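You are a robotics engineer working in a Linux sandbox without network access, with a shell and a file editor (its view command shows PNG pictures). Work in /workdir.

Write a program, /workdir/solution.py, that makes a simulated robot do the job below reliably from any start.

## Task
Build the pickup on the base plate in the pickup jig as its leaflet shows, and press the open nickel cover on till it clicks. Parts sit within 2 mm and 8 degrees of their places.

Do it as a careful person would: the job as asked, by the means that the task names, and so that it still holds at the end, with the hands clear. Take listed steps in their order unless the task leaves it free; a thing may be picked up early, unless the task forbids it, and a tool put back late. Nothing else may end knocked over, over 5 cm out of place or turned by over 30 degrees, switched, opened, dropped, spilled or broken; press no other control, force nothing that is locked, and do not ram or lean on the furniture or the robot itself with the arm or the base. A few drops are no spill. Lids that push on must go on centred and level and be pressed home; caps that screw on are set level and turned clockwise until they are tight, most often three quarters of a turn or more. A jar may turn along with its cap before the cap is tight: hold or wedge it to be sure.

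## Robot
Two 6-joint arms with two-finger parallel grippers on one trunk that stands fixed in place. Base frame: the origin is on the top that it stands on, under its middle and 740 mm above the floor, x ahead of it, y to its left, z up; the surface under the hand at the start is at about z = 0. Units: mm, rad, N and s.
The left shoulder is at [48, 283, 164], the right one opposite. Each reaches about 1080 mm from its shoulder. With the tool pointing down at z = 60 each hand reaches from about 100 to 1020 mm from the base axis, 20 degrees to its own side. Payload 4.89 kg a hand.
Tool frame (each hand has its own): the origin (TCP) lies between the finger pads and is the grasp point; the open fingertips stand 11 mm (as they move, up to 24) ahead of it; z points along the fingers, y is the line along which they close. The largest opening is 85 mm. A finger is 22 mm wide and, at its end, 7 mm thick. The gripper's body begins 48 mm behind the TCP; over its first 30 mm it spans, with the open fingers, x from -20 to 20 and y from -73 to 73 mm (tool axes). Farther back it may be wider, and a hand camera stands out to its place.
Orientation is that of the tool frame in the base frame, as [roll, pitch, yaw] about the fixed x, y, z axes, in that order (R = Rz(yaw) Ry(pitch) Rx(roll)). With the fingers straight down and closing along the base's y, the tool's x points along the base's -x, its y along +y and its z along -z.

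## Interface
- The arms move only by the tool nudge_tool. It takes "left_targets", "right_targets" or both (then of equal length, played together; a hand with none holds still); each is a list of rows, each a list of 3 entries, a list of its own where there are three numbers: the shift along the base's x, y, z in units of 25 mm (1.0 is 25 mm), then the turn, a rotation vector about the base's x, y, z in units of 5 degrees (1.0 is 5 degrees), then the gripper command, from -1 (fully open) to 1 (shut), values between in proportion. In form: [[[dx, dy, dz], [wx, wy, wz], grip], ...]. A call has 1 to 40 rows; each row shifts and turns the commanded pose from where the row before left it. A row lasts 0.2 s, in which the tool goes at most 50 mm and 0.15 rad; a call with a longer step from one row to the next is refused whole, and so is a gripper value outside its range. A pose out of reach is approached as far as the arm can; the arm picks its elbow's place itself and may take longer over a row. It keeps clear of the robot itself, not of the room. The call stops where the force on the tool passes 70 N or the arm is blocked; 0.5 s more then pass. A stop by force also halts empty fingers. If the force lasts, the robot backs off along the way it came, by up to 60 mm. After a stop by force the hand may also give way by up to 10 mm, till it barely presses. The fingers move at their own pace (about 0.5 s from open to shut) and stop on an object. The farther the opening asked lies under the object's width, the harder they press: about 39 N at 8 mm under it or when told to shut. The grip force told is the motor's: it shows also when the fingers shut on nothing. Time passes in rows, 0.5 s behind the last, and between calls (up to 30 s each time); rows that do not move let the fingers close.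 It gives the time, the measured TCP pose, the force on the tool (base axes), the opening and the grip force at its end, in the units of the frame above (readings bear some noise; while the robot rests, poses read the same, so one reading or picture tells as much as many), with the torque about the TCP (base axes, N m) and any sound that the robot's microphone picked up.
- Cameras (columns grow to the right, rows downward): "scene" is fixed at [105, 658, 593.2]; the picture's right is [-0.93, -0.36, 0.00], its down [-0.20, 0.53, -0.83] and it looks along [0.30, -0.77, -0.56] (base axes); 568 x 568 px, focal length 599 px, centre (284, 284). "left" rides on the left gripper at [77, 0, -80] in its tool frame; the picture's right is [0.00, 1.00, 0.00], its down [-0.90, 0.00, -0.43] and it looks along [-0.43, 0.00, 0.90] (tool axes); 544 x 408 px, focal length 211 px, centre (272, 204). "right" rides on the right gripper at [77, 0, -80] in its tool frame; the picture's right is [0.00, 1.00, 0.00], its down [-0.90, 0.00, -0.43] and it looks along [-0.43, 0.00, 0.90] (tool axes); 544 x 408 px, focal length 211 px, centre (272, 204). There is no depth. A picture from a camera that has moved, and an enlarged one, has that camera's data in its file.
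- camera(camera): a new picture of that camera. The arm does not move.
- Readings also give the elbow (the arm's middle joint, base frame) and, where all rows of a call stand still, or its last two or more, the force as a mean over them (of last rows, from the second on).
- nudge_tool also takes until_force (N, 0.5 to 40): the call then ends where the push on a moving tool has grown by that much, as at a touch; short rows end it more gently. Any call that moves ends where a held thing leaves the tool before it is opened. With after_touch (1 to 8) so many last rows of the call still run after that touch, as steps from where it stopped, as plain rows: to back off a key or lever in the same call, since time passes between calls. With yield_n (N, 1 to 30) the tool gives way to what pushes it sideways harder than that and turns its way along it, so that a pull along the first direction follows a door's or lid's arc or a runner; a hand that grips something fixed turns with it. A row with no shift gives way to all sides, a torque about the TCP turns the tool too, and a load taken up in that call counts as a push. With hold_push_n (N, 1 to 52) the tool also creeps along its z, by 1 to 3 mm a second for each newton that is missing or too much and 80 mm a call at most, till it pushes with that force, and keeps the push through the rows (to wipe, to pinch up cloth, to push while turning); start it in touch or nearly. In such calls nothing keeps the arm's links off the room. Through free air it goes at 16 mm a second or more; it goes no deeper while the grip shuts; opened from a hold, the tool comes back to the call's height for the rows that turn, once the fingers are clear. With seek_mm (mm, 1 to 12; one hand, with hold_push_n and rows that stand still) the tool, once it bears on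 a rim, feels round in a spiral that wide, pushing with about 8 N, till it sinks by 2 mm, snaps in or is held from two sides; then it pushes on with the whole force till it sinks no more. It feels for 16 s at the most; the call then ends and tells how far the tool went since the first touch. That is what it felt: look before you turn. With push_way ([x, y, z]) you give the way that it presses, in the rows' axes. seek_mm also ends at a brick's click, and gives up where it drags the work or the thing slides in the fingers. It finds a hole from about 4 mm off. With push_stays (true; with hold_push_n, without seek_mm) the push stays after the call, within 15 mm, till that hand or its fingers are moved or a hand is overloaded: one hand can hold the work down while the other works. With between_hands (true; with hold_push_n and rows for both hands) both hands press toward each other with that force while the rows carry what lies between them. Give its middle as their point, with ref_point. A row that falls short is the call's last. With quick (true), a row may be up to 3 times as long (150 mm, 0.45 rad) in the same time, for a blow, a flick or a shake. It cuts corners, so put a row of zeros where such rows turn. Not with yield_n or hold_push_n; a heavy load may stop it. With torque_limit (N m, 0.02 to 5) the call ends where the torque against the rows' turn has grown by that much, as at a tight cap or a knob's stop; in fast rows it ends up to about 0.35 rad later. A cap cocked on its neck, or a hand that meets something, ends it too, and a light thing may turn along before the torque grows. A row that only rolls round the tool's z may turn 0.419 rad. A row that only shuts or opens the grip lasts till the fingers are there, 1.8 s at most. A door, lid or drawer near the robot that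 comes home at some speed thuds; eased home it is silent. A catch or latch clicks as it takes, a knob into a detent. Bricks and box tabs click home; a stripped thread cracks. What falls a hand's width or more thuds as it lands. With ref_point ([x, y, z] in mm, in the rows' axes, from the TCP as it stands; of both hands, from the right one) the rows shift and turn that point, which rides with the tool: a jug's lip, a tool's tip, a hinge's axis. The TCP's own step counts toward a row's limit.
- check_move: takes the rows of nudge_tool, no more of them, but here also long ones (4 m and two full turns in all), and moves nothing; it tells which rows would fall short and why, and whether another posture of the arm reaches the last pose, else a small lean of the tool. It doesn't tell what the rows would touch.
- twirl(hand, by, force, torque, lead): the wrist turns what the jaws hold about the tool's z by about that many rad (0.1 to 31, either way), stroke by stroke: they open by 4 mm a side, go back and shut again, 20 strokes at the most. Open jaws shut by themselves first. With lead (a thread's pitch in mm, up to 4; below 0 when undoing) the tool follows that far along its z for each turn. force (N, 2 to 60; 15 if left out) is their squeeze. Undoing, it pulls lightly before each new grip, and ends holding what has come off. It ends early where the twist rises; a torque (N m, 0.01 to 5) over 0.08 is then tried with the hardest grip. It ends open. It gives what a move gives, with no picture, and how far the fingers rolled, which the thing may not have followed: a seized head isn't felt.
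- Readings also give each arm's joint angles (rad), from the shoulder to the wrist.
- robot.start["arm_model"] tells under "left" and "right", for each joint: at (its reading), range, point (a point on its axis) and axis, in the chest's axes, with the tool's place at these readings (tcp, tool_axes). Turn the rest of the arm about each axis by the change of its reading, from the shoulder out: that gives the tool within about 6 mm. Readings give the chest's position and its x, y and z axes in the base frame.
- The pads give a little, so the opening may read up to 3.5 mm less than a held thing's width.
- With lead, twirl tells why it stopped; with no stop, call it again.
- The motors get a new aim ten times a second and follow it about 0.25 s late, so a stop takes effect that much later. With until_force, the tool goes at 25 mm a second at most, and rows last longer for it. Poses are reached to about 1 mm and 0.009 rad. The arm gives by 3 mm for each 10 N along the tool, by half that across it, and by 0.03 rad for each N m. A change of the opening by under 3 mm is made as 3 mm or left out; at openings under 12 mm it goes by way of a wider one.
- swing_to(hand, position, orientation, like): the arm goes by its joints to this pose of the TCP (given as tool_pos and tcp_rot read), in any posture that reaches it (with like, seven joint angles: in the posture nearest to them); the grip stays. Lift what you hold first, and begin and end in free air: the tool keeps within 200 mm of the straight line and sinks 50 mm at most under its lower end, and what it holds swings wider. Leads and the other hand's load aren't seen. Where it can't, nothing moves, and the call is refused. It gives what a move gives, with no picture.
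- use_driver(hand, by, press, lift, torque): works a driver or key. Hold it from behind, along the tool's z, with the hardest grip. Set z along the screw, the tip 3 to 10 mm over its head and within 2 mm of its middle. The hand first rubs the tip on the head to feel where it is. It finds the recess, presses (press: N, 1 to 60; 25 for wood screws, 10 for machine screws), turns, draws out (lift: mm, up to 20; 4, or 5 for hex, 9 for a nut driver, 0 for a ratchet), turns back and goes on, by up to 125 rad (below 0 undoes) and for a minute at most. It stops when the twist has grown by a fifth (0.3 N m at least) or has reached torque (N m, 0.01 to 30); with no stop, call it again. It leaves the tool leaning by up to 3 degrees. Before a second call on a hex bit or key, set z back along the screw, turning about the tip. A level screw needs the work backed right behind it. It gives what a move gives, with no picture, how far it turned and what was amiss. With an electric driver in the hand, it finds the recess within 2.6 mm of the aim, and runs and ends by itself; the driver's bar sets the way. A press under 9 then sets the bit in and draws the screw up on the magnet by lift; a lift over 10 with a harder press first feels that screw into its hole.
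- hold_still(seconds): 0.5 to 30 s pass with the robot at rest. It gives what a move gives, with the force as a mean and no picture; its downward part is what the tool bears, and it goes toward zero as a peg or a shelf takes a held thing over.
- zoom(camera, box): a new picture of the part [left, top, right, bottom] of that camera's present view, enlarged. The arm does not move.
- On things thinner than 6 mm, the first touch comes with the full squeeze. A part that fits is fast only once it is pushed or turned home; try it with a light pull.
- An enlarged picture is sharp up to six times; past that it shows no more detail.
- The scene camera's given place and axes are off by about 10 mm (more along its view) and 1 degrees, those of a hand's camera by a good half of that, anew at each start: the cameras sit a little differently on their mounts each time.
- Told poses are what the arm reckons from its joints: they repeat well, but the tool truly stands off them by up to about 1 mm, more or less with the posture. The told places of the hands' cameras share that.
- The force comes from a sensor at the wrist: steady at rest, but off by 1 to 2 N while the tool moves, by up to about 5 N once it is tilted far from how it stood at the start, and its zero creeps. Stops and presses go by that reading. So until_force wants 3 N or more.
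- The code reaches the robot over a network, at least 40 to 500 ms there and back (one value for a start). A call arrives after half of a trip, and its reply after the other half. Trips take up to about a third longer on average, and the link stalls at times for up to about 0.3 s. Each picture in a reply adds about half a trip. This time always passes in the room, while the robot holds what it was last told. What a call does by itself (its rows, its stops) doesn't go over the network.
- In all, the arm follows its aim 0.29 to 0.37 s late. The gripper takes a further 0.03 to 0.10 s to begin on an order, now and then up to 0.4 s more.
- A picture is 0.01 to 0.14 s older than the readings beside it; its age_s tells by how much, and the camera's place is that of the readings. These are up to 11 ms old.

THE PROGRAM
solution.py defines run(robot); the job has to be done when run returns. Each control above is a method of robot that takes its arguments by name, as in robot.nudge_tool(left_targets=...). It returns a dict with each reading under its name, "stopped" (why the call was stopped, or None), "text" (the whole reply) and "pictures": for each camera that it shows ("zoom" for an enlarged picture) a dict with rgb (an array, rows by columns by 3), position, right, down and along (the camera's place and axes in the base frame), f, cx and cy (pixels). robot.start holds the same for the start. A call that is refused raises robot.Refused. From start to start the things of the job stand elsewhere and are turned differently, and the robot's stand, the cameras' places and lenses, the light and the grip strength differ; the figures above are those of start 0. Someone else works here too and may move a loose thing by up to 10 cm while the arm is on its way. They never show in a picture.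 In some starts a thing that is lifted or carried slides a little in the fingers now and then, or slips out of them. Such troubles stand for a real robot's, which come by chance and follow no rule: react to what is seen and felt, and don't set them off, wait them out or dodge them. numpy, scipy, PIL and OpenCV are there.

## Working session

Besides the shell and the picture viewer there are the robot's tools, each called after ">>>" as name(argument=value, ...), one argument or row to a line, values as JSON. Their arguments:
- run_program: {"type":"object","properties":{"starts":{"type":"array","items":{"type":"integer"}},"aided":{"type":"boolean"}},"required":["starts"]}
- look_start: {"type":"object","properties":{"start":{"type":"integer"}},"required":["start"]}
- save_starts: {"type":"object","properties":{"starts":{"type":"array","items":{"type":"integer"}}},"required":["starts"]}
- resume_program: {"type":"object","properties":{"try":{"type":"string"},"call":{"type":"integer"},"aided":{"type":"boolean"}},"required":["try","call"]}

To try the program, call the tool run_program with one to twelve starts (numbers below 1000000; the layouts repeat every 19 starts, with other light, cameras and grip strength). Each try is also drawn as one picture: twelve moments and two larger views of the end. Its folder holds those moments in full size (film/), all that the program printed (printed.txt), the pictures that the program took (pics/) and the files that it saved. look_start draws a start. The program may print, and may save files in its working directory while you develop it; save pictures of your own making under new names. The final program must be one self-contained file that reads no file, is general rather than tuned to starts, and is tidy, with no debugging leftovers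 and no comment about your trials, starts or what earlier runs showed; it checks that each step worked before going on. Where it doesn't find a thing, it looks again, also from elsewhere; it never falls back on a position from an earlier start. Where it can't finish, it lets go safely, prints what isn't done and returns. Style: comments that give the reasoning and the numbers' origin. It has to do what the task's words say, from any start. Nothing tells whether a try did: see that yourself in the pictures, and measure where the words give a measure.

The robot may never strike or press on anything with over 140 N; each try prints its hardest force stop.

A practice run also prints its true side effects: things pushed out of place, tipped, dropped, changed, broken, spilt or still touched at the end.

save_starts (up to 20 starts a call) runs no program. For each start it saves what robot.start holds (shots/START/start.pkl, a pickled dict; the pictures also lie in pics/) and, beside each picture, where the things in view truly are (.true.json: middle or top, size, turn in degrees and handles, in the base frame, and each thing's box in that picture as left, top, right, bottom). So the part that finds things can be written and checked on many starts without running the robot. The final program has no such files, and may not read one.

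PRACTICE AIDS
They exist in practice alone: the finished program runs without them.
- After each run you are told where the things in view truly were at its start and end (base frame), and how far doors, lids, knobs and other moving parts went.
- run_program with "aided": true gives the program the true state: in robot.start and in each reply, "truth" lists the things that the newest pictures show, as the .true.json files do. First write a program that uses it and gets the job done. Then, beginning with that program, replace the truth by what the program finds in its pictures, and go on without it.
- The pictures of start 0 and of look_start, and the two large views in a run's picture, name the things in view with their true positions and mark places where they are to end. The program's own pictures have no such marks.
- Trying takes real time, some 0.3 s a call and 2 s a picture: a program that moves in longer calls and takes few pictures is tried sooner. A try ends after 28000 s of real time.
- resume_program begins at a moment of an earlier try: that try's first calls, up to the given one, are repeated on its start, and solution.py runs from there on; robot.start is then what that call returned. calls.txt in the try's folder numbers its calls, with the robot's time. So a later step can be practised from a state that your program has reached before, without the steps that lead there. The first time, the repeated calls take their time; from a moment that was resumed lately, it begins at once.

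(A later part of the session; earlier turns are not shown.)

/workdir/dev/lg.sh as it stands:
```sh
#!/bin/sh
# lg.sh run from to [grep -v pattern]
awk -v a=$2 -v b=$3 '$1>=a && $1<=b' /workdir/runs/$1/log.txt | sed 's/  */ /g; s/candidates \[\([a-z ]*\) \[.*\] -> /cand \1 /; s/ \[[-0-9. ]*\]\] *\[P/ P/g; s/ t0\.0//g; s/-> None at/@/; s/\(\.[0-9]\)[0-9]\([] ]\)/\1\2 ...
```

```bash
cd /workdir; sed -n 400,810p dev/job.py
```

```text
                if lie not in guesses:
                    guesses[lie] = self.candidates(lie, tiles, reach)
                while guesses[lie] and guesses[lie][0][0].score > least:
                    seen = self.confirm(lie, *guesses[lie].pop(0))
                    if seen and (len(self.misses(seen)) < 2 or self.surveys > surveys + 1):
                        return seen
        raise Stuck("no %s was found" % kind)

    def misses(self, seen):
        """The yaws at which the hand has come for this thing in vain."""
        reach = SIZES[seen.kind].half_length + 5
        return [yaw for kind, pos, yaw in self.missed
                if kind == seen.kind and flat_distance(pos, seen.pose.pos) < reach]

    def measure(self, kind, part, half, least, view=None):
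        """The part's pose from close by, at its known height; None unless it scores least within half mm of part."""
        small, round_ = "slug" in kind, kind in ("slug", "slug top")
        view = view or self.hand.look(part.pos, 45 if small else 105)
        turns = [part.axes] if round_ else turns_near(part.axes, 4, 1)
        found = match([view], kind, part.pos, half, turns, 0.15 if small else 0.3)[0]
        if found.score < least:
            return None
        return fit([view], kind, found, [1, 1, 0, 0, 0, 0 if round_ else 0.03], (4, 3, 2))

    def free_spots(self, length):
        """Spots and yaws on the bench, the roomiest first, with a free lane of that length beyond them."""
        if not self.tiles:
            self.survey()
        centre = np.r_[self.plate.pos[:2], self.bench]
        busy = True
        for point, view in self.tiles:  # things have strong edges, the bench's grain has not
            grid, flat, shown = flatten(view, centre, (220, 320), 2.0)
            here = shown & (np.abs(grid - point)[..., :2] < [90, 140]).all(-1)
            busy = np.where(here, np.linalg.norm(directions(flat, 0.33), axis=2) > 0.5, busy)
        busy = ndimage.binary_opening(busy, np.ones((2, 2)))
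        busy[[0, -1]] = busy[:, [0, -1]] = True
        room = 2.0 * ndimage.distance_transform_edt(~busy)
        spots = []
        for spot in grid[::5, ::5].reshape(-1, 3):
            if not 340 < flat_distance(spot, self.hand.base) < 780:  # well within reach, even for a leaning tool
                continue
            for swing in range(-60, 61, 15) if length else [0]:
                yaw = self.hand.heading(spot) + swing
                lane = spot + np.outer(np.linspace(0, length, 9), about_z(yaw)[:, 0])
                cells = np.clip(np.round((lane - grid[0, 0])[:, :2] / 2).astype(int), 0, np.array(room.shape) - 1)
                if lane[:, 0].max() < centre[0] + 120:  # short of the leaflet
                    # 60 mm is room enough for the fingers round any part; beyond that, near and straight is better.
                    merit = min(room[tuple(cells.T)].min(), 60) - flat_distance(spot, centre) / 100 - abs(swing) / 30
                    spots.append((merit, spot, yaw))
        return [(spot, yaw) for _, spot, yaw in sorted(spots, key=lambda item: -item[0])]

    # Taking parts and setting them down

    def grips(self, seen, offset):
        """The grips within the arm's range, each with a cost: the plain one is cheapest, leaning ones reach further."""
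        kind, part = seen.kind, seen.pose
        depth = 2 * top_over_frame(kind, part) + 0.5 if kind == "tumbled slug" else SIZES[kind].depth
        doubt = 0.0 if seen.flat else 2.0
        pins, costs = [self.plate.at(*pin) for pin in PINS], {}
        for twist in range(-180, 180, 15 if kind == "slug" else 90):
            # In the pickup the fingers have room beside the magnet, but only at the ends of the other long parts.
            usual = seen.flat and (kind == "slug" or (twist % 180 == 90) == (kind in ("magnet", "tumbled slug")))
            grips = [Grip(kind, twist, 0, offset * usual, depth, doubt, usual)]
            grips += [Grip(kind, twist, pitch, 7 * np.sign(pitch), depth, doubt) for pitch in (-12, -24, -36, 12, 22)]
            if twist % 180 == 0 and kind != "slug":  # with the pads' very edge, for a part that lies against a wall
                edge = 9.7 if kind == "tumbled slug" else 12.5
                grips += [Grip(kind, twist, 0, s * edge, depth, doubt, usual and s * offset > 0) for s in (-1, 1)]
            for grip in grips:
                pos, axes = grip.pose(part)
                wrist = flat_distance(pos - 240 * axes[:, 2], self.hand.base)
                if abs(wrap(yaw_of(axes) - self.hand.heading(pos))) < 155 and 255 < wrist < 930:
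                    overhang = max(0, (pos + 100 * axes[:, 0] - self.plate.pos)[0] - 200)  # the camera at the leaflet
                    slant = abs(part.axes[2, 0 if twist % 180 else 1])  # one finger would meet the part too high
                    tried = sum(abs(wrap(yaw - yaw_of(axes))) < 40 for yaw in self.misses(seen))
                    costs[grip] = (0.4 * (not grip.usual) + abs(grip.pitch) / 150 + abs(grip.offset - offset) / 50
                                   + abs(yaw_of(axes)) / 3000 + overhang / 50 + 2 * slant + 0.3 * tried
                                   + 2 * grip.meets(part, pins))
        return costs

    def take(self, seen, offset):
        """Takes the part with the cheapest grip, counting the edges that show where the fingers would go as a cost."""
        part, costs = seen.pose, self.grips(seen, offset)
        _, flat, _ = flatten(seen.view, part.pos - UP * 0.3 * SIZES[seen.kind].height, 64, 0.8)
        clutter, blocked = np.linalg.norm(directions(flat, 0.3), axis=2), 0
        while costs and blocked < 12:
            grip = min(costs, key=lambda grip: costs[grip] + clutter[grip.footprint(part)].mean())
            del costs[grip]
            if self.can_reach(*grip.pose(part)):
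                if self.grasp(grip, part):
                    return grip
                clutter[grip.footprint(part)] += 0.6
                blocked += 1
        self.missed.append((seen.kind, part.pos, yaw_of(self.hand.axes)))
        raise Lost("the fingers found no room round the %s" % seen.kind)

    def grasp(self, grip, part):
        """Measures the part twice more on the way down, and lifts it. False where the fingers land on something."""
        hand, kind, depth, spot = self.hand, grip.kind, grip.depth, part.pos
        self.travel(*grip.pose(part))
        hand.open_to(grip.opening)
        part = self.measure(kind, part, STRAY, 0.6)
        if part:
            if self.lower(grip.pose(part)[0] + UP * (depth + 9)) > 2:
                return False
            part = self.measure(kind, part, 4.0, 0.5)
        if not part:
            self.missed.append((kind, spot, yaw_of(hand.axes)))
            raise Lost("the %s is no longer there" % kind)
        pos, axes = grip.pose(part)
        hand.move(pos + UP * (depth + 6), axes)
        if self.lower(pos - UP * grip.doubt, step=1.2) > max(1.3, depth - 5) + 2 * grip.doubt:
            self.release(4.0)  # fingers that are wedged over something would lift it along
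            return False
        # The squeeze grows by about 4 N for each mm asked under the width. Coils and cover get all of it; bars and
        # slugs about 14 N, since a hard squeeze on their few mm of face would flick them away if they slid.
        hand.open_to(grip.width - (4.5 if depth < 6 else 10))
        if hand.squeeze < 5:  # the gripper may be up to 0.5 s late
            hand.play([])
        if hand.squeeze < 5 or abs(hand.width - grip.width) > 2.5:
            raise Lost("the fingers did not close on the %s" % kind)
        # The closing fingers have centred the part between them and turned it square to them.
        axes = hand.axes.T @ about_z(yaw_of(hand.axes) - grip.twist)
        self.held, hand.loaded = Pose((part.pos - hand.pos) @ hand.axes * [1, 0, 1], axes), True
        hand.move(hand.aim + UP * 8, step=3)
        return True

    def release(self, margin=8.0):
        """Opens by no more than margin, so that the fingers keep clear of what stands beside them, and lifts."""
        hand = self.hand
        self.held, hand.loaded = None, False
        hand.open_to(hand.width + margin)
        hand.move(hand.aim + UP * 20, step=5)

    def set_down(self, spot, axes, margin=8.0):
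        """Lowers the held part over the spot until it or the fingers touch, and lets go."""
        lowest = max(-(axes @ [edge, 0, fingertip(self.hand.width)])[2] for edge in (-11, 11))
        pos = spot + UP * lowest
        self.travel(pos, axes)
        if self.lower(pos + UP * 20) < 1.5:
            self.lower(pos - UP * 2, 3.0, 0.8)
        self.release(margin)

    def park(self, pitch):
        """Sets the held part down in the open, from where it can be taken afresh."""
        for spot, yaw in self.free_spots(0)[:20]:
            axes = tool_axes(yaw, pitch)
            if self.can_reach(spot + UP * 20, axes):
                return self.set_down(spot, axes)
        raise Stuck("there is no free spot on the bench")

    def turn_over(self, seen):
        """One move toward setting a fallen part upright: into the yard, or, if it lies there, over by a quarter turn.

        For that it is taken at a pitch of -65 and put at +21. Any steeper, the gripper's body would meet the bench;
        the 4 degrees that are missing the part settles by itself. The leaning hand needs a free lane of 170 mm.
        """
        kind, part = seen.kind, seen.pose
        across = 90 * (kind == "tumbled slug")  # a slug is stood on its end, other parts are rolled about their length
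        if self.yard:
            spot, yaw = self.yard
            twist = yaw - yaw_of(part.axes)
            if seen.flat and flat_distance(part.pos, spot) < 30 and abs(wrap(twist - across, 180)) < 20:
                # The part is to stick out beyond the pads, so that it is what lands on the bench.
                offset, depth = (-9.3, 5.4) if across else (-14.0, SIZES[kind].height + 0.5)
                if self.grasp(Grip(kind, 90 * round(twist / 90), -65, offset, depth), part):
                    return self.set_down(spot, tool_axes(yaw, 21))
        self.survey()
        self.yard = next(((spot, yaw) for spot, yaw in self.free_spots(170)[:40]
                          if self.can_reach(spot + UP * 18, tool_axes(yaw, -65))), None)
        if not self.yard:
            raise Stuck("there is no room on the bench to set the %s upright" % kind)
        spot, yaw = self.yard
        grip = self.take(seen, 0.0)
        self.set_down(spot, tool_axes(yaw + wrap(across + grip.twist, 180), grip.pitch), 4.0 if across else 8.0)

    # Building

    def seat(self, step):
        base = self.coil if step in SLUGS else self.plate
        return Pose(base.at(*step.place), base.axes, base.score)

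    def sight(self):
        """A picture of the pickup, in which what takes the next part is measured anew.

        The plate has about 1 mm of play in the jig and the coils 0.4 mm on their pins, so each part can shift them.
        What does not show keeps its pose with a score of 0, and nothing is built on it until it shows again.
        """
        view = self.hand.look(self.plate.at(0, 0, 8), 105)

        def anew(shape, pose, half):
            return self.measure(shape, pose, half, 0.5, view) or Pose(pose.pos, pose.axes)

        to_come = self.to_do[0 if self.held else 1:]  # with empty fingers the step in work may be on already
        if CREAM_COIL in to_come:
            self.plate = anew("plate" if BLACK_COIL in to_come else "plate's free half", self.plate, STRAY)
        elif self.coil and to_come:
            self.coil = anew("cream coil", self.coil, 2.5)
            if to_come == [COVER]:  # the cover has to pass over both coils
                cream, black = self.coil, anew("black coil", self.seat(BLACK_COIL), 2.5)
                self.plate = Pose((black.pos + cream.pos) / 2 - UP * BLACK_COIL.place[2],
                                  turn(turn_vector(black.axes @ cream.axes.T) / 2) @ cream.axes,
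                                  min(black.score, cream.score))
        return view

    def inspect(self):
        """Looks at the pickup with the fingers 30 mm beyond it, so that they do not hide it from the camera."""
        axes = tool_axes(wrap(yaw_of(self.plate.axes), 180))
        self.travel(self.plate.pos - 30 * axes[:, 0], axes)
        return self.sight()

    def seated(self, step, view, slack=0.0):
        """Whether the part shows in its place, well within the task's 2 mm and 8 degrees.

        The camera looks on at a slant, so a part that stands too high shows shifted as well.
        """
        target = self.seat(step)
        if step in SLUGS:  # an empty hole has much the same outline, but the colour of the bobbin
            part = self.measure("slug top", target, 2.5, 0.5, view)
            if not part or flat_distance(part.pos, target.pos) > 1.4 + slack:
                return False
            top = colour(view, arc(part.pos, 0.8, 8)[:, :3])
            bobbin = colour(view, [target.at(u, v, -3) for u in (-5.5, 5.5) for v in (-2, 0, 2)])
            return blueness(top) > 1.13 * blueness(bobbin)
        if step in LOOSE:  # they can still shift once they are hidden, so three tries are spent on half the tolerance
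            limit = 1.0 if self.insertions[step] < 3 else 1.4
        else:  # coils and cover cannot be off by much, but may have shifted the plate with them
            limit = 3.0 if step == COVER else 2.0
        least = 0.75 if step == COVER else 0.6  # the plate and the coils alone bear out half of the cover's edges
        part = self.measure(step.kind, target, max(2.5, limit + 0.5), least, view)
        return bool(part and flat_distance(part.pos, target.pos) < limit + slack
                    and abs(wrap(yaw_of(part.axes) - yaw_of(target.axes))) < 3)

    def askew(self, step, view):
        """The step's bar, where it was put in but lies a little off its seat; it is then taken up from there."""
        if step in LOOSE and self.insertions[step]:
            part = self.measure(step.kind, self.seat(step), 4.0, 0.7, view)
            return part and Sighting(step.kind, part, view, True)
        return None

    def check_hold(self, kind):
        """Measures the part in the fingers. False where it has slid or turned too far to be built in from this grip."""
        hand, small = self.hand, kind == "slug"
        part = Pose(hand.pos + hand.axes @ self.held.pos, hand.axes @ self.held.axes)
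        view = hand.look(part.at(0, 0, -5 * small), 40 if small else 105)
        shape = "held slug" if small else kind
        # The search is wide, lest a part that has slid by a rim's width be matched by the wrong edge.
        found = match([view], shape, part.pos, 8, [part.axes], 0.15 if small else 0.3)[0]
        seen = fit([view], shape, found, [1, 1, 0.1, 0, 0, 0] if small else [1, 1, 0.2, 0.01, 0.01, 0.02], (4, 3, 2))
        # A spacer's ends are hidden by the pads, which centre it anyway. They also hide much of a slug.
        inner = Pose((seen.pos - hand.pos) @ hand.axes * [1, kind != "spacer", 1], hand.axes.T @ seen.axes)
        if found.score < (0.35 if small else 0.5) or abs(inner.pos[0] - self.held.pos[0]) > 1.5:
            return False
        self.held = inner
        return True

    def tool_for(self, step):
        """The tool's pose with the held part in its seat, and the camera on the robot's side where it can be."""
        target = self.seat(step)
        twist = 0 if step in SLUGS else yaw_of(DOWN @ self.held.axes)
        ahead = self.hand.heading(target.pos) if step == MAGNET else 0
        axes = tool_axes(ahead + wrap(yaw_of(target.axes) - twist - ahead, 180))
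        return target.pos - axes @ self.held.pos, axes

    def line_up(self, step):
        """Brings the part's lower end over its seat.

        Shifts come in steps of about 1 mm; the rest is made up by tilting, whose steps move that end by 0.3 mm.
        """
        hand, height = self.hand, SIZES[step.kind].height
        tip = self.held.at(0, 0, -height)
        aim = self.seat(step).at(0, 0, -height) + AIMS[0 if step in LOOSE else self.insertions[step] % len(AIMS)]
        self.insertions[step] += 1
        for _ in range(3):
            miss = (aim - hand.pos - hand.axes @ tip) * [1, 1, 0]
            if np.linalg.norm(miss) < 0.25:
                break
            if np.linalg.norm(miss) > 0.7:
                hand.move(hand.aim + 0.7 * miss)
            else:
                hand.move(hand.aim, turn(np.cross(miss, UP) / max(tip[2], 30)) @ hand.aim_axes)

    def insert(self, kind, z):
        """Lowers the part with a light push, and tells whether it went in rather than landing on a pin or a rim."""
        xy = self.hand.aim[:2]
        if kind == "slug":  # 3.6 mm into its hole the fingertips are about to meet the coil; it slides home from there
            return self.lower([*xy, z + 7.4], 5, 0.6) < 1.4
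        # In its last 2 mm the cover centres itself on the plate. Held fast, it would instead jerk the plate from under
        # the loose spacers, so it is let go 4 mm short and slides the rest of the way.
        if kind == "cover":
            return self.lower([*xy, z + 4], 5, 0.7) < 2.5
        # Aiming 2.5 mm too low makes up for the arm's give. A part that missed is left at least 7 mm high.
        return self.lower([*xy, z - 2.5], 8 if "coil" in kind else 6, 0.7) - 2.5 < 2.8

    def put(self, step):
        """Builds the held part in and lets go. False, still holding it, where that cannot be done from this grip."""
        hand = self.hand
        pos, axes = self.tool_for(step)
        beyond = 60 if step == MAGNET else 30  # that far past its seat, the held part does not hide it
        self.travel(pos - beyond * axes[:, 0], axes)
        if not self.check_hold(step.kind):
            return False
        if step.hides:
            view = self.sight()
            # Between the spacers the magnet is out of the fingers' reach, so it is given all of the tolerance.
            disturbed = [other for other in step.hides if not self.seated(other, view, 1.0 if other == MAGNET else 0.5)]
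            if disturbed:
                self.to_do[:0] = disturbed
                return False
        for _ in range(4):
            # Part and seat are measured from one pose close to the last, so that the errors of both cancel.
            pos, axes = self.tool_for(step)
            hand.move(pos - beyond * axes[:, 0] + UP * (step.entry + 16), axes, step=15)
            if not self.check_hold(step.kind):
                return False
            self.sight()
            if not self.seat(step).score:
                return False
            pos, axes = self.tool_for(step)
            hand.move(pos + UP * (step.entry + 8), axes, step=15)
            hand.move(pos + UP * (step.entry + 2), step=3)
            self.line_up(step)
            if self.insert(step.kind, pos[2]):
                self.release(5.5 if step.kind == "spacer" else 8.0)  # the jig's walls stand close to a spacer's ends
                return True
            hand.move([*hand.aim[:2], pos[2] + step.entry + 16], step=5)
        return False

    def attempt(self, step, seen):
        """Brings the step's part one move further: upright, into the open, or into its seat."""
        # Near the pads' edge a slug shows to the camera, and the fingers that hold a spacer stay clear of the pins.
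        offset = {"slug": 6.0, "spacer": np.copysign(10.0, (self.plate.axes @ step.place)[0])}.get(step.kind, 0.0)
        try:
            if seen.kind != step.kind:
                self.turn_over(seen)
            else:
                grip = self.take(seen, offset)
                if not (grip.usual and self.put(step)):
                    self.park(grip.pitch)
        except Lost:
            self.release()
        self.last_seen = self.hand.pos

    def assemble(self):
        """Works through the steps in the leaflet's order. One is done only when a picture shows its part in place."""
        attempts, view = Counter(), None
        while self.to_do:
            step = self.to_do[0]
            attempts[step] += 1
            if attempts[step] > 16:  # setting an overturned part upright and building it in takes four
                raise Stuck("the %s could not be put in its place" % step.kind)
            self.attempt(step, self.askew(step, view) or self.find(step.kind))
            view = self.inspect()
            while self.to_do and attempts[self.to_do[0]] and self.seated(self.to_do[0], view):
                self.last_seen = None
                if self.to_do.pop(0) == CREAM_COIL:
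                    # With the large parts gone from the bench, a new survey shows the slugs that they hid.
                    self.coil, self.tiles = self.seat(CREAM_COIL), []

    def press(self, cover, force):
        """Presses the cover down with a fingertip on either side of its rim, and tells whether the latch was heard.

        A push fit takes up to 24 N, more than the friction of the pads passes on, so it is not pressed in the grip.
        Under that load the fingers give sideways by some mm. So they stand at 30 degrees across the 5 mm wide rim,
        which lets them neither slip off nor drop into the opening.
        """
        hand = self.hand
        hand.open_to(42)  # 3 mm clear of the slugs, which stand as high as the rim
        touch, ahead = cover.pos + UP * fingertip(hand.width), hand.heading(cover.pos)
        hand.move(touch + UP * 8, tool_axes(ahead + wrap(yaw_of(cover.axes) + 60 - ahead, 180)), step=8)
        self.lower(touch - UP * 19, force, 0.7)  # the arm gives by 3 mm for each 10 N, so the aim lies well under it
        clicked = "snap" in hand.heard or "click" in hand.heard
        for _ in range(2):  # the robot may end the first move as the load leaves the fingers
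            hand.move([*hand.aim[:2], touch[2] + 15], step=4)
        return clicked

    def build(self):
        self.set_up()
        for force in (32, 40, 40, 40):
            self.assemble()
            cover = self.measure("cover", self.seat(COVER), 3.5, 0.75, self.inspect())
            if not cover:
                self.to_do = [COVER]
            elif self.press(cover, force):
                return
        raise Stuck("the cover did not click")

    def stand_clear(self):
        """Sets down whatever is still held, and lifts the hand off the work."""
        if self.held:
            try:
                self.park(0)
            except (Lost, Stuck):
                self.hand.loaded = False
                self.lower([*self.hand.aim[:2], self.bench + 25], 3.0)
                self.release()
        if self.hand:
            self.hand.move([*self.hand.aim[:2], max(self.hand.aim[2], 220)], step=15)


def run(robot):
    job = Job(robot)
    try:
        job.build()
    except (Stuck, robot.Refused) as reason:
        undone = [step.kind for step in job.to_do] + ["the cover's click"]
        print("Stopped: %s. Not done: %s." % (reason, ", ".join(undone)))
    job.stand_clear()
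```

```bash
cd /workdir; ls runs | tail -14; python dev/sm.py 072_start205 1500; python dev/sm.py 072_start202 2500
```

```text
071_start191
071_start193
072_start194
072_start195
072_start196
072_start197
072_start198
072_start199
072_start200
072_start201
072_start202
072_start203
072_start204
072_start205
072_start205:  || magnet: 81 X put 'part slipped out of fingers'); 87 seatedF; 104 park; 116 seatedF; || creamcoil(-9,0): 266 X grasp 'cream coil is no longer there'); 266 X take 'cream coil is no longer there'); 272 seatedF; 301 insertF; 311 insertF; 321 insertF; 331 insertF; 332 park; 344 seatedF; || : 643 END t=923  ;
072_start202:  || magnet: 93 seatedF; 123 seatedF; 153 seatedF; || spacer(-12.6,0): 200 X put 'part slipped out of fingers'); 205 seatedF; 211 turn tipped spacer P(312.5 96.5 8.3 y86.6 t0.0; 300 seatedF; 317 X grasp 'fingers did not close on spacer'); 323 seatedF; 329 turn tipped spacer P(446.4 -39.7 8.3 y83.9 t0.0; 350 seatedF; || cover: 766 insertF; 776 insertF; 786 insertF; 796 insertF; 797 park; 801 X set_down 'part slipped out of fingers'); 806 seatedF; 812 turn overturned cover P(174.7 -27.7 17.4 y4.9 t0.0; 853 seatedF; 863 turn overturned cover P(447.4 6.2 17.4 y85.6 t0.0; 884 seatedF; 890 turn tipped cover P(446.0 -5.8 41.6 y85.5 t0.0; 912 seatedF; || : 958 END t=1366  ;
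```

```bash
cd /workdir; W=150 sh dev/lg.sh 072_start205 290 335 | head -70
```

```text
 293 match cream coil d[0.3 0.3 0.0] s0.9 fit P(356.9 -1.2 87.8 y0.3 t0.2 s0.95)
 294 match plate's free half d[0.0 0.3 0.0] s0.9 fit P(335.9 -0.9 26.0 y0.2 s0.90)
 294 match spacer d[0.3 -0.3 0.0] s0.9 fit P(323.5 -1.1 30.0 y-0.3 s1.00)
 294 seated [spacer(-12.6, 0) V294 0.5] -> True
 296 match cream coil d[-0.3 -0.3 0.0] s0.9 fit P(356.2 -0.5 64.5 y0.2 t0.2 s0.96)
 297 match plate's free half d[-0.3 0.0 0.0] s0.9 fit P(335.7 -0.9 26.0 y0.3 s0.84)
 300 line_up [cream coil(-9, 0)] @ [327.3 -1.0 59.8] F [1.0 -1.0 5.5] w 67.7 q 24.4 
 301 lower [[327.1 -1.0 46.1] 8 0.7] -> 10.9 at [327.4 -1.3 57.1] F [1.0 -0.4 2.3] w 67.7 q 25.2 STOP
 301 insert [cream coil 48.6] -> False
 304 match cream coil d[-1.2 0.0 0.0] s0.6 fit P(355.6 -0.7 64.4 y0.2 t0.5 s0.49)
 305 match plate's free half d[0.0 -0.3 0.0] s0.9 fit P(335.9 -1.4 26.0 y0.2 s0.88)
 310 line_up [cream coil(-9, 0)] @ [328.6 -0.7 57.9] F [0.6 -0.7 0.7] w 67.7 q 24.9 
 311 lower [[328.8 -1.1 46.0] 8 0.7] -> 11.3 at [328.2 -1.0 57.4] F [0.9 -1.0 2.0] w 67.7 q 25.3 STOP
 311 insert [cream coil 48.5] -> False
 314 match cream coil d[-0.3 0.0 0.0] s0.6 fit P(356.6 -1.5 63.7 y0.3 t0.2 s0.47)
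 315 match plate's free half d[0.0 0.3 0.0] s0.9 fit P(335.9 -1.1 26.0 y0.2 s0.90)
 320 line_up [cream coil(-9, 0)] @ [329.4 -0.8 57.6] F [1.0 -0.6 0.5] w 67.7 q 25.1 
 321 lower [[329.1 -0.9 45.9] 8 0.7] -> 11.6 at [329.4 -1.3 57.5] F [0.9 -0.7 1.9] w 67.7 q 24.7 STOP
 321 insert [cream coil 48.4] -> False
 324 match cream coil d[-0.9 -0.3 0.0] s0.6 fit P(356.1 -0.8 64.3 y0.2 t0.6 s0.50)
 325 match plate's free half d[-0.3 -0.3 0.0] s0.9 fit P(335.8 -1.1 26.0 y0.2 s0.96)
 330 line_up [cream coil(-9, 0)] @ [326.9 -1.0 57.5] F [1.1 -0.2 -0.2] w 67.7 q 25.0 
 331 lower [[327.3 -1.0 45.8] 8 0.7] -> 9.7 at [326.8 -1.1 55.6] F [1.3 -0.6 1.3] w 67.7 q 24.9 STOP
 331 insert [cream coil 48.3] -> False
 332 put -> False
 332 > park [0] t=498
 332 free_spots [0] -> [[[225.8 -11.1 0.0] -52.2] [[225.8 -21.1 0.0] -53.0] [[215.8 -1.1 0.0] -52.4] [[215.8 -11.1 0.0] -53.2] [[215.8 -21.1 0.0] -54.
 333 > set_down [[225.8 -11.1 0.0] R(y-52.2)] t=498
```

```bash
cd /workdir; W=150 sh dev/lg.sh 072_start202 752 800 | grep -v "^ *[0-9]* >" | head -60; grep -h "fit P" runs/072_*/log.txt | head -3
```

```text
 752 open_to [63.0] @ [447.3 183.2 20.5] F [2.3 -0.3 1.9] w 72.8 q 31.0 
 753 take -> G(0,0,0)
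 757 match cover d[0.3 0.3 0.0] s0.9 fit P(365.6 0.5 91.6 y0.1 t0.5 s0.84)
 758 match cream coil d[0.0 0.3 0.0] s0.7 fit P(326.5 1.2 41.3 y-0.4 s0.72)
 758 match black coil d[0.3 0.3 0.0] s0.9 fit P(345.2 1.1 41.3 y-0.4 s0.98)
 758 match slug top d[0.0 -0.1 0.0] s0.8 fit P(326.3 -23.8 44.3 y-0.4 s0.90)
 758 seated [slug(0, -25.0) V758 0.5] -> True
 758 match slug top d[-0.1 0.1 0.0] s0.7 fit P(326.3 -13.5 44.3 y-0.4 s0.87)
 758 seated [slug(0, -15.0) V758 0.5] -> True
 758 match slug top d[0.4 0.3 0.0] s0.7 fit P(326.9 -3.4 44.3 y-0.4 s0.82)
 758 seated [slug(0, -5.0) V758 0.5] -> True
 758 match slug top d[0.7 0.3 0.0] s0.8 fit P(327.2 6.5 44.3 y-0.4 s0.95)
 758 seated [slug(0, 5.0) V758 0.5] -> True
 758 match slug top d[0.1 0.3 0.0] s0.8 fit P(326.8 16.5 44.3 y-0.4 s0.83)
 758 seated [slug(0, 15.0) V758 0.5] -> True
 758 match slug top d[0.0 0.6 0.0] s0.8 fit P(326.8 26.7 44.3 y-0.4 s0.94)
 758 seated [slug(0, 25.0) V758 0.5] -> True
 760 match cover d[-0.3 0.0 0.0] s0.8 fit P(365.7 0.5 78.0 y-0.5 t0.4 s0.84)
 761 match cream coil d[-0.3 -0.3 0.0] s0.7 fit P(326.3 1.2 41.3 y-0.5 s0.66)
 761 match black coil d[0.0 0.0 0.0] s0.9 fit P(344.9 1.1 41.3 y-0.4 s0.99)
 765 line_up [cover(0, 0)] @ [335.9 1.0 66.5] F [1.3 -0.5 0.4] w 72.8 q 30.5 
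 766 lower [[335.6 1.1 51.5] 5 0.7] -> 9.2 at [336.1 0.6 60.8] F [1.4 0.3 2.2] w 72.8 q 30.4 STOP
 766 insert [cover 47.5] -> False
 769 match cover d[0.0 0.0 0.0] s0.8 fit P(365.9 1.0 77.7 y-0.5 t0.2 s0.86)
 770 match cream coil d[-0.3 0.0 0.0] s0.7 fit P(326.3 0.9 41.3 y-0.4 s0.67)
 770 match black coil d[0.3 0.0 0.0] s0.9 fit P(345.0 0.9 41.3 y-0.3 s0.99)
 775 line_up [cover(0, 0)] @ [336.4 0.9 66.7] F [1.3 -0.7 1.6] w 72.8 q 30.3 
 776 lower [[335.9 0.5 51.8] 5 0.7] -> 9.6 at [336.7 0.3 61.4] F [0.8 0.2 3.2] w 72.8 q 30.6 STOP
 776 insert [cover 47.8] -> False
 779 match cover d[0.3 0.3 0.0] s0.9 fit P(365.6 1.2 77.6 y-0.0 t0.5 s0.82)
 780 match cream coil d[0.3 -0.6 0.0] s0.7 fit P(326.7 0.6 41.3 y-0.6 s0.68)
 780 match black coil d[0.6 0.3 0.0] s0.9 fit P(345.4 1.0 41.3 y-0.2 s0.99)
 785 line_up [cover(0, 0)] @ [336.7 1.1 66.3] F [1.6 -0.3 0.6] w 72.8 q 30.7 
 786 lower [[336.4 0.9 51.6] 5 0.7] -> 9.2 at [336.7 0.8 60.9] F [1.4 -0.1 2.4] w 72.8 q 30.5 STOP
 786 insert [cover 47.6] -> False
 789 match cover d[0.3 0.0 0.0] s0.8 fit P(365.9 -0.0 77.2 y-0.5 t0.3 s0.87)
 790 match cream coil d[0.0 -0.3 0.0] s0.7 fit P(326.5 0.5 41.3 y-0.5 s0.70)
 790 match black coil d[0.3 0.3 0.0] s0.9 fit P(345.2 0.9 41.3 y-0.3 s0.97)
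 795 line_up [cover(0, 0)] @ [334.7 -0.5 66.9] F [1.1 -0.1 0.5] w 72.8 q 30.8 
 796 lower [[334.7 -0.0 51.6] 5 0.7] -> 9.5 at [334.9 -0.4 61.2] F [1.2 -0.4 2.6] w 72.8 q 29.9 STOP
 796 insert [cover 47.6] -> False
 797 put -> False
 797 free_spots [0] -> [[[225.9 0.7 0.3] -51.2] [[225.9 -9.2 0.3] -52.0] [[225.9 10.7 0.3] -50.4] [[225.9 -19.2 0.3] -52.8] [[225.9 20.7 0.3] -49.5] [
  68    match magnet d[-2.70 0.90 0.00] s0.97 fit P(319.02 250.76 18.06 y-0.4 t0.0 s0.93)
  70    match magnet d[0.00 0.30 0.00] s0.97 fit P(319.11 250.95 18.06 y-0.4 t0.0 s0.97)
  78    match magnet d[-1.50 0.30 0.00] s0.85 fit P(335.04 160.57 75.17 y-0.4 t0.5 s0.69)
```

```bash
cd /workdir; W=150 sh dev/lg.sh 072_start202 736 756 | grep -v "^ *[0-9]* >" | head -24; echo ....; W=150 sh dev/lg.sh 072_start202 925 958 | grep -v "slug" | grep -v "^ *[0-9]* >" | head -50
```

```text
 738 match cream coil d[0.0 0.0 0.0] s0.7 fit P(326.5 1.1 41.3 y-0.3 s0.71)
 738 match black coil d[0.3 0.3 0.0] s0.9 fit P(345.3 1.0 41.3 y-0.4 s0.98)
 738 match slug top d[0.3 0.7 0.0] s0.8 fit P(326.8 26.7 44.3 y-0.3 s0.94)
 738 seated [slug(0, 25.0) V738] -> True
 738 cand cover [[P(448.0 182.9 17.4 y24.0 s0.99) P(402.0 340.9 31.4 y-0.0 s0.65) P(267.0 -316.0 47.4 y-0.0 s0.64) P(263.0 -330.0 17.4 y4.0 s0.60) [32
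 742 confirm [cover P(448.0 182.9 17.4 y24.0 s0.99) [418.3 142.9 359.5]] -> [cover P(448.4 183.1 17.4 y24.2 s0.99) V740 True] m0.9 P(448.4 183.2 17.8 
 746 open_to [82.0] @ [448.2 183.3 94.4] F [1.3 -0.6 1.9] w 82.3 q 0.1 
 747 match cover d[-0.6 0.3 0.0] s0.9 fit P(447.8 183.2 17.4 y24.2 s1.00)
 748 lower [[447.8 183.2 41.6]] -> -0.1 at [448.9 183.2 41.5] F [2.0 0.1 1.6] w 82.3 q 0.1 
 749 match cover d[0.0 0.0 0.0] s0.9 fit P(447.8 183.0 17.4 y24.2 s0.99)
 751 lower [[447.8 183.0 20.6]] -> -0.2 at [447.3 183.2 20.4] F [2.2 -0.3 1.2] w 82.3 q 0.1 
 752 open_to [63.0] @ [447.3 183.2 20.5] F [2.3 -0.3 1.9] w 72.8 q 31.0 
 753 take -> G(0,0,0)
....
 925 match cover d[-0.3 -0.3 0.0] s0.9 fit P(445.7 5.2 17.4 y86.0 s0.99)
 927 lower [[445.7 5.2 20.6]] -> 0.4 at [445.7 4.7 21.1] F [2.5 -0.8 1.4] w 80.9 q 0.1 
 928 open_to [63.0] @ [445.6 4.8 21.3] F [2.4 -0.5 2.3] w 72.8 q 31.7 
 929 take -> G(0,0,0)
 933 match cover d[0.3 0.0 0.0] s0.8 fit P(365.9 0.3 91.6 y-0.1 t0.4 s0.86)
 934 match cream coil d[0.0 -0.3 0.0] s0.7 fit P(326.5 0.5 41.3 y-0.4 s0.74)
 934 match black coil d[0.3 0.3 0.0] s0.9 fit P(345.3 0.8 41.3 y-0.3 s0.99)
 936 match cover d[0.0 0.6 0.0] s0.8 fit P(365.8 0.6 78.2 y-0.6 t0.4 s0.85)
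 937 match cream coil d[0.0 0.0 0.0] s0.7 fit P(326.6 0.6 41.3 y-0.4 s0.69)
 937 match black coil d[0.3 0.3 0.0] s0.9 fit P(345.4 1.0 41.3 y-0.2 s0.98)
 942 line_up [cover(0, 0)] @ [335.1 0.1 68.3] F [1.9 -0.8 0.8] w 72.8 q 31.5 
 943 lower [[335.3 0.1 52.5] 5 0.7] -> 0.0 at [335.6 0.1 52.6] F [2.7 -0.8 1.8] w 72.8 q 32.4 
 943 insert [cover 48.5] -> True
 944 open_to [80.8] @ [335.6 0.2 52.6] F [2.4 -0.8 1.8] w 81.5 q 0.0 
 949 match cover d[0.0 0.0 0.0] s0.9 fit P(336.0 0.6 44.8 y-0.0 s0.95)
 949 seated [cover(0, 0) V949] -> True
 952 match cover d[0.0 0.0 0.0] s0.9 fit P(335.9 0.6 44.8 y-0.0 s0.94)
 953 open_to [42] @ [366.3 0.9 95.0] F [1.6 -0.3 1.0] w 41.7 q 0.1 
 955 !! snap stopped in row 35 (left hand): the force on the tool changed by as much as was asked; the commanded pose now lies on the row's line, as f
 955 lower [[335.9 0.6 47.7] 32 0.7] -> 17.2 at [335.9 -0.2 65.0] F [0.7 1.1 5.4] w 42.0 q 0.6 STOP
 957 press -> True
 958 END t=1366 mount [ -1.8 4.1 3. -4.7 -10.5 -0.2] P(336.0 0.8 26.3 y-0.3 s0.69)
```

```bash
cd /workdir; cat dev/pv.py; ls runs/072_start202 | head; ls runs/072_start202/pics | wc -l
```

```text
# pv.py ncols scale run:n,n,n ...   (prefix '-' on run for no marks)
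import sys
exec(open('/workdir/dev/off.py').read())
ims=[]
for a in sys.argv[3:]:
    d,ns=a.split(':'); R=Run(d.lstrip('-')); ims+=[R.pic(int(n),d[0]!='-') for n in ns.split(',')]
sheet(ims,int(sys.argv[1]),sc=float(sys.argv[2]))
calls.txt
ev.pkl
film
film.png
log.txt
pics
printed.txt
solution.py
526
```

```bash
cd /workdir; python dev/pv.py 2 1.0 072_start202:760,761,936,937 && echo ok
```

```text
ok
```

View /workdir/pics/a.png

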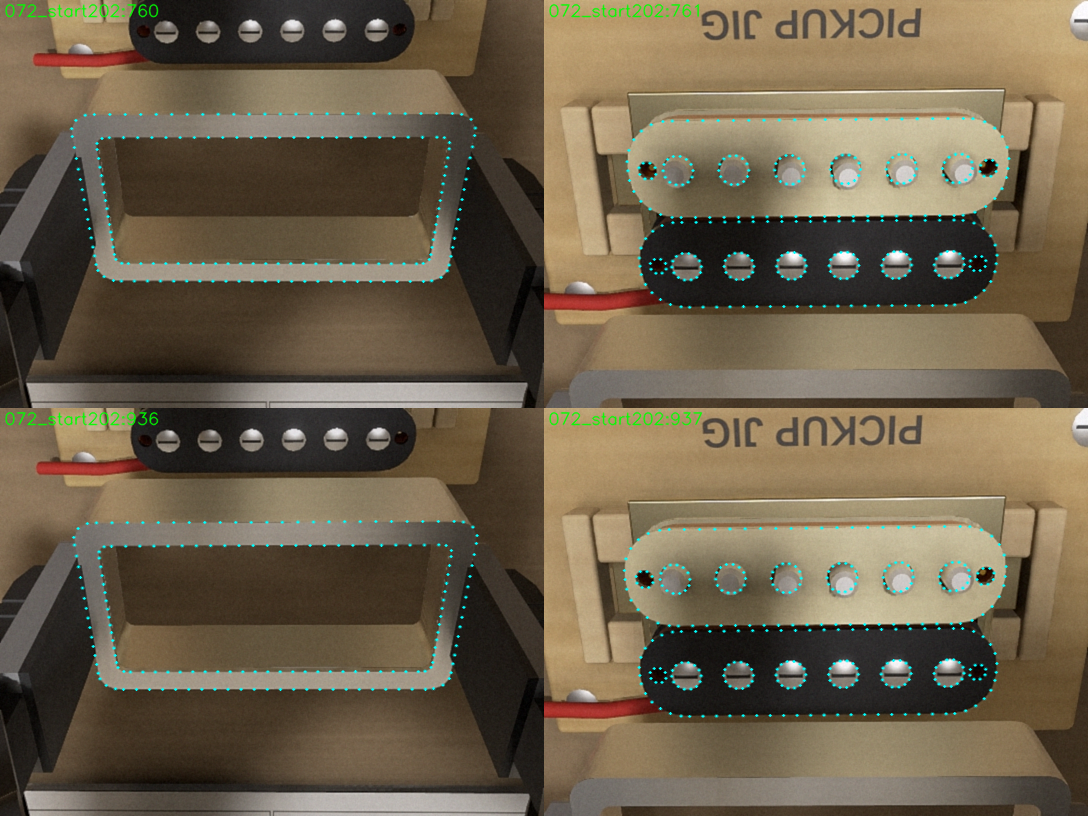

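```bash
cd /workdir; cat dev/core.py dev/vis.py dev/job.py > solution.py; python -c "import solution; print('ok')"; awk 'length>120{print FILENAME": "FNR": "length}' solution.py; python -m pyflakes solution.py 2>&1 | head; cp solution.py dev/final_candidate_3.py; rm -rf __pycache__; wc solution.py
```

```text
ok
python3.13: No module named pyflakes
 1294  9892 71054 solution.py
```

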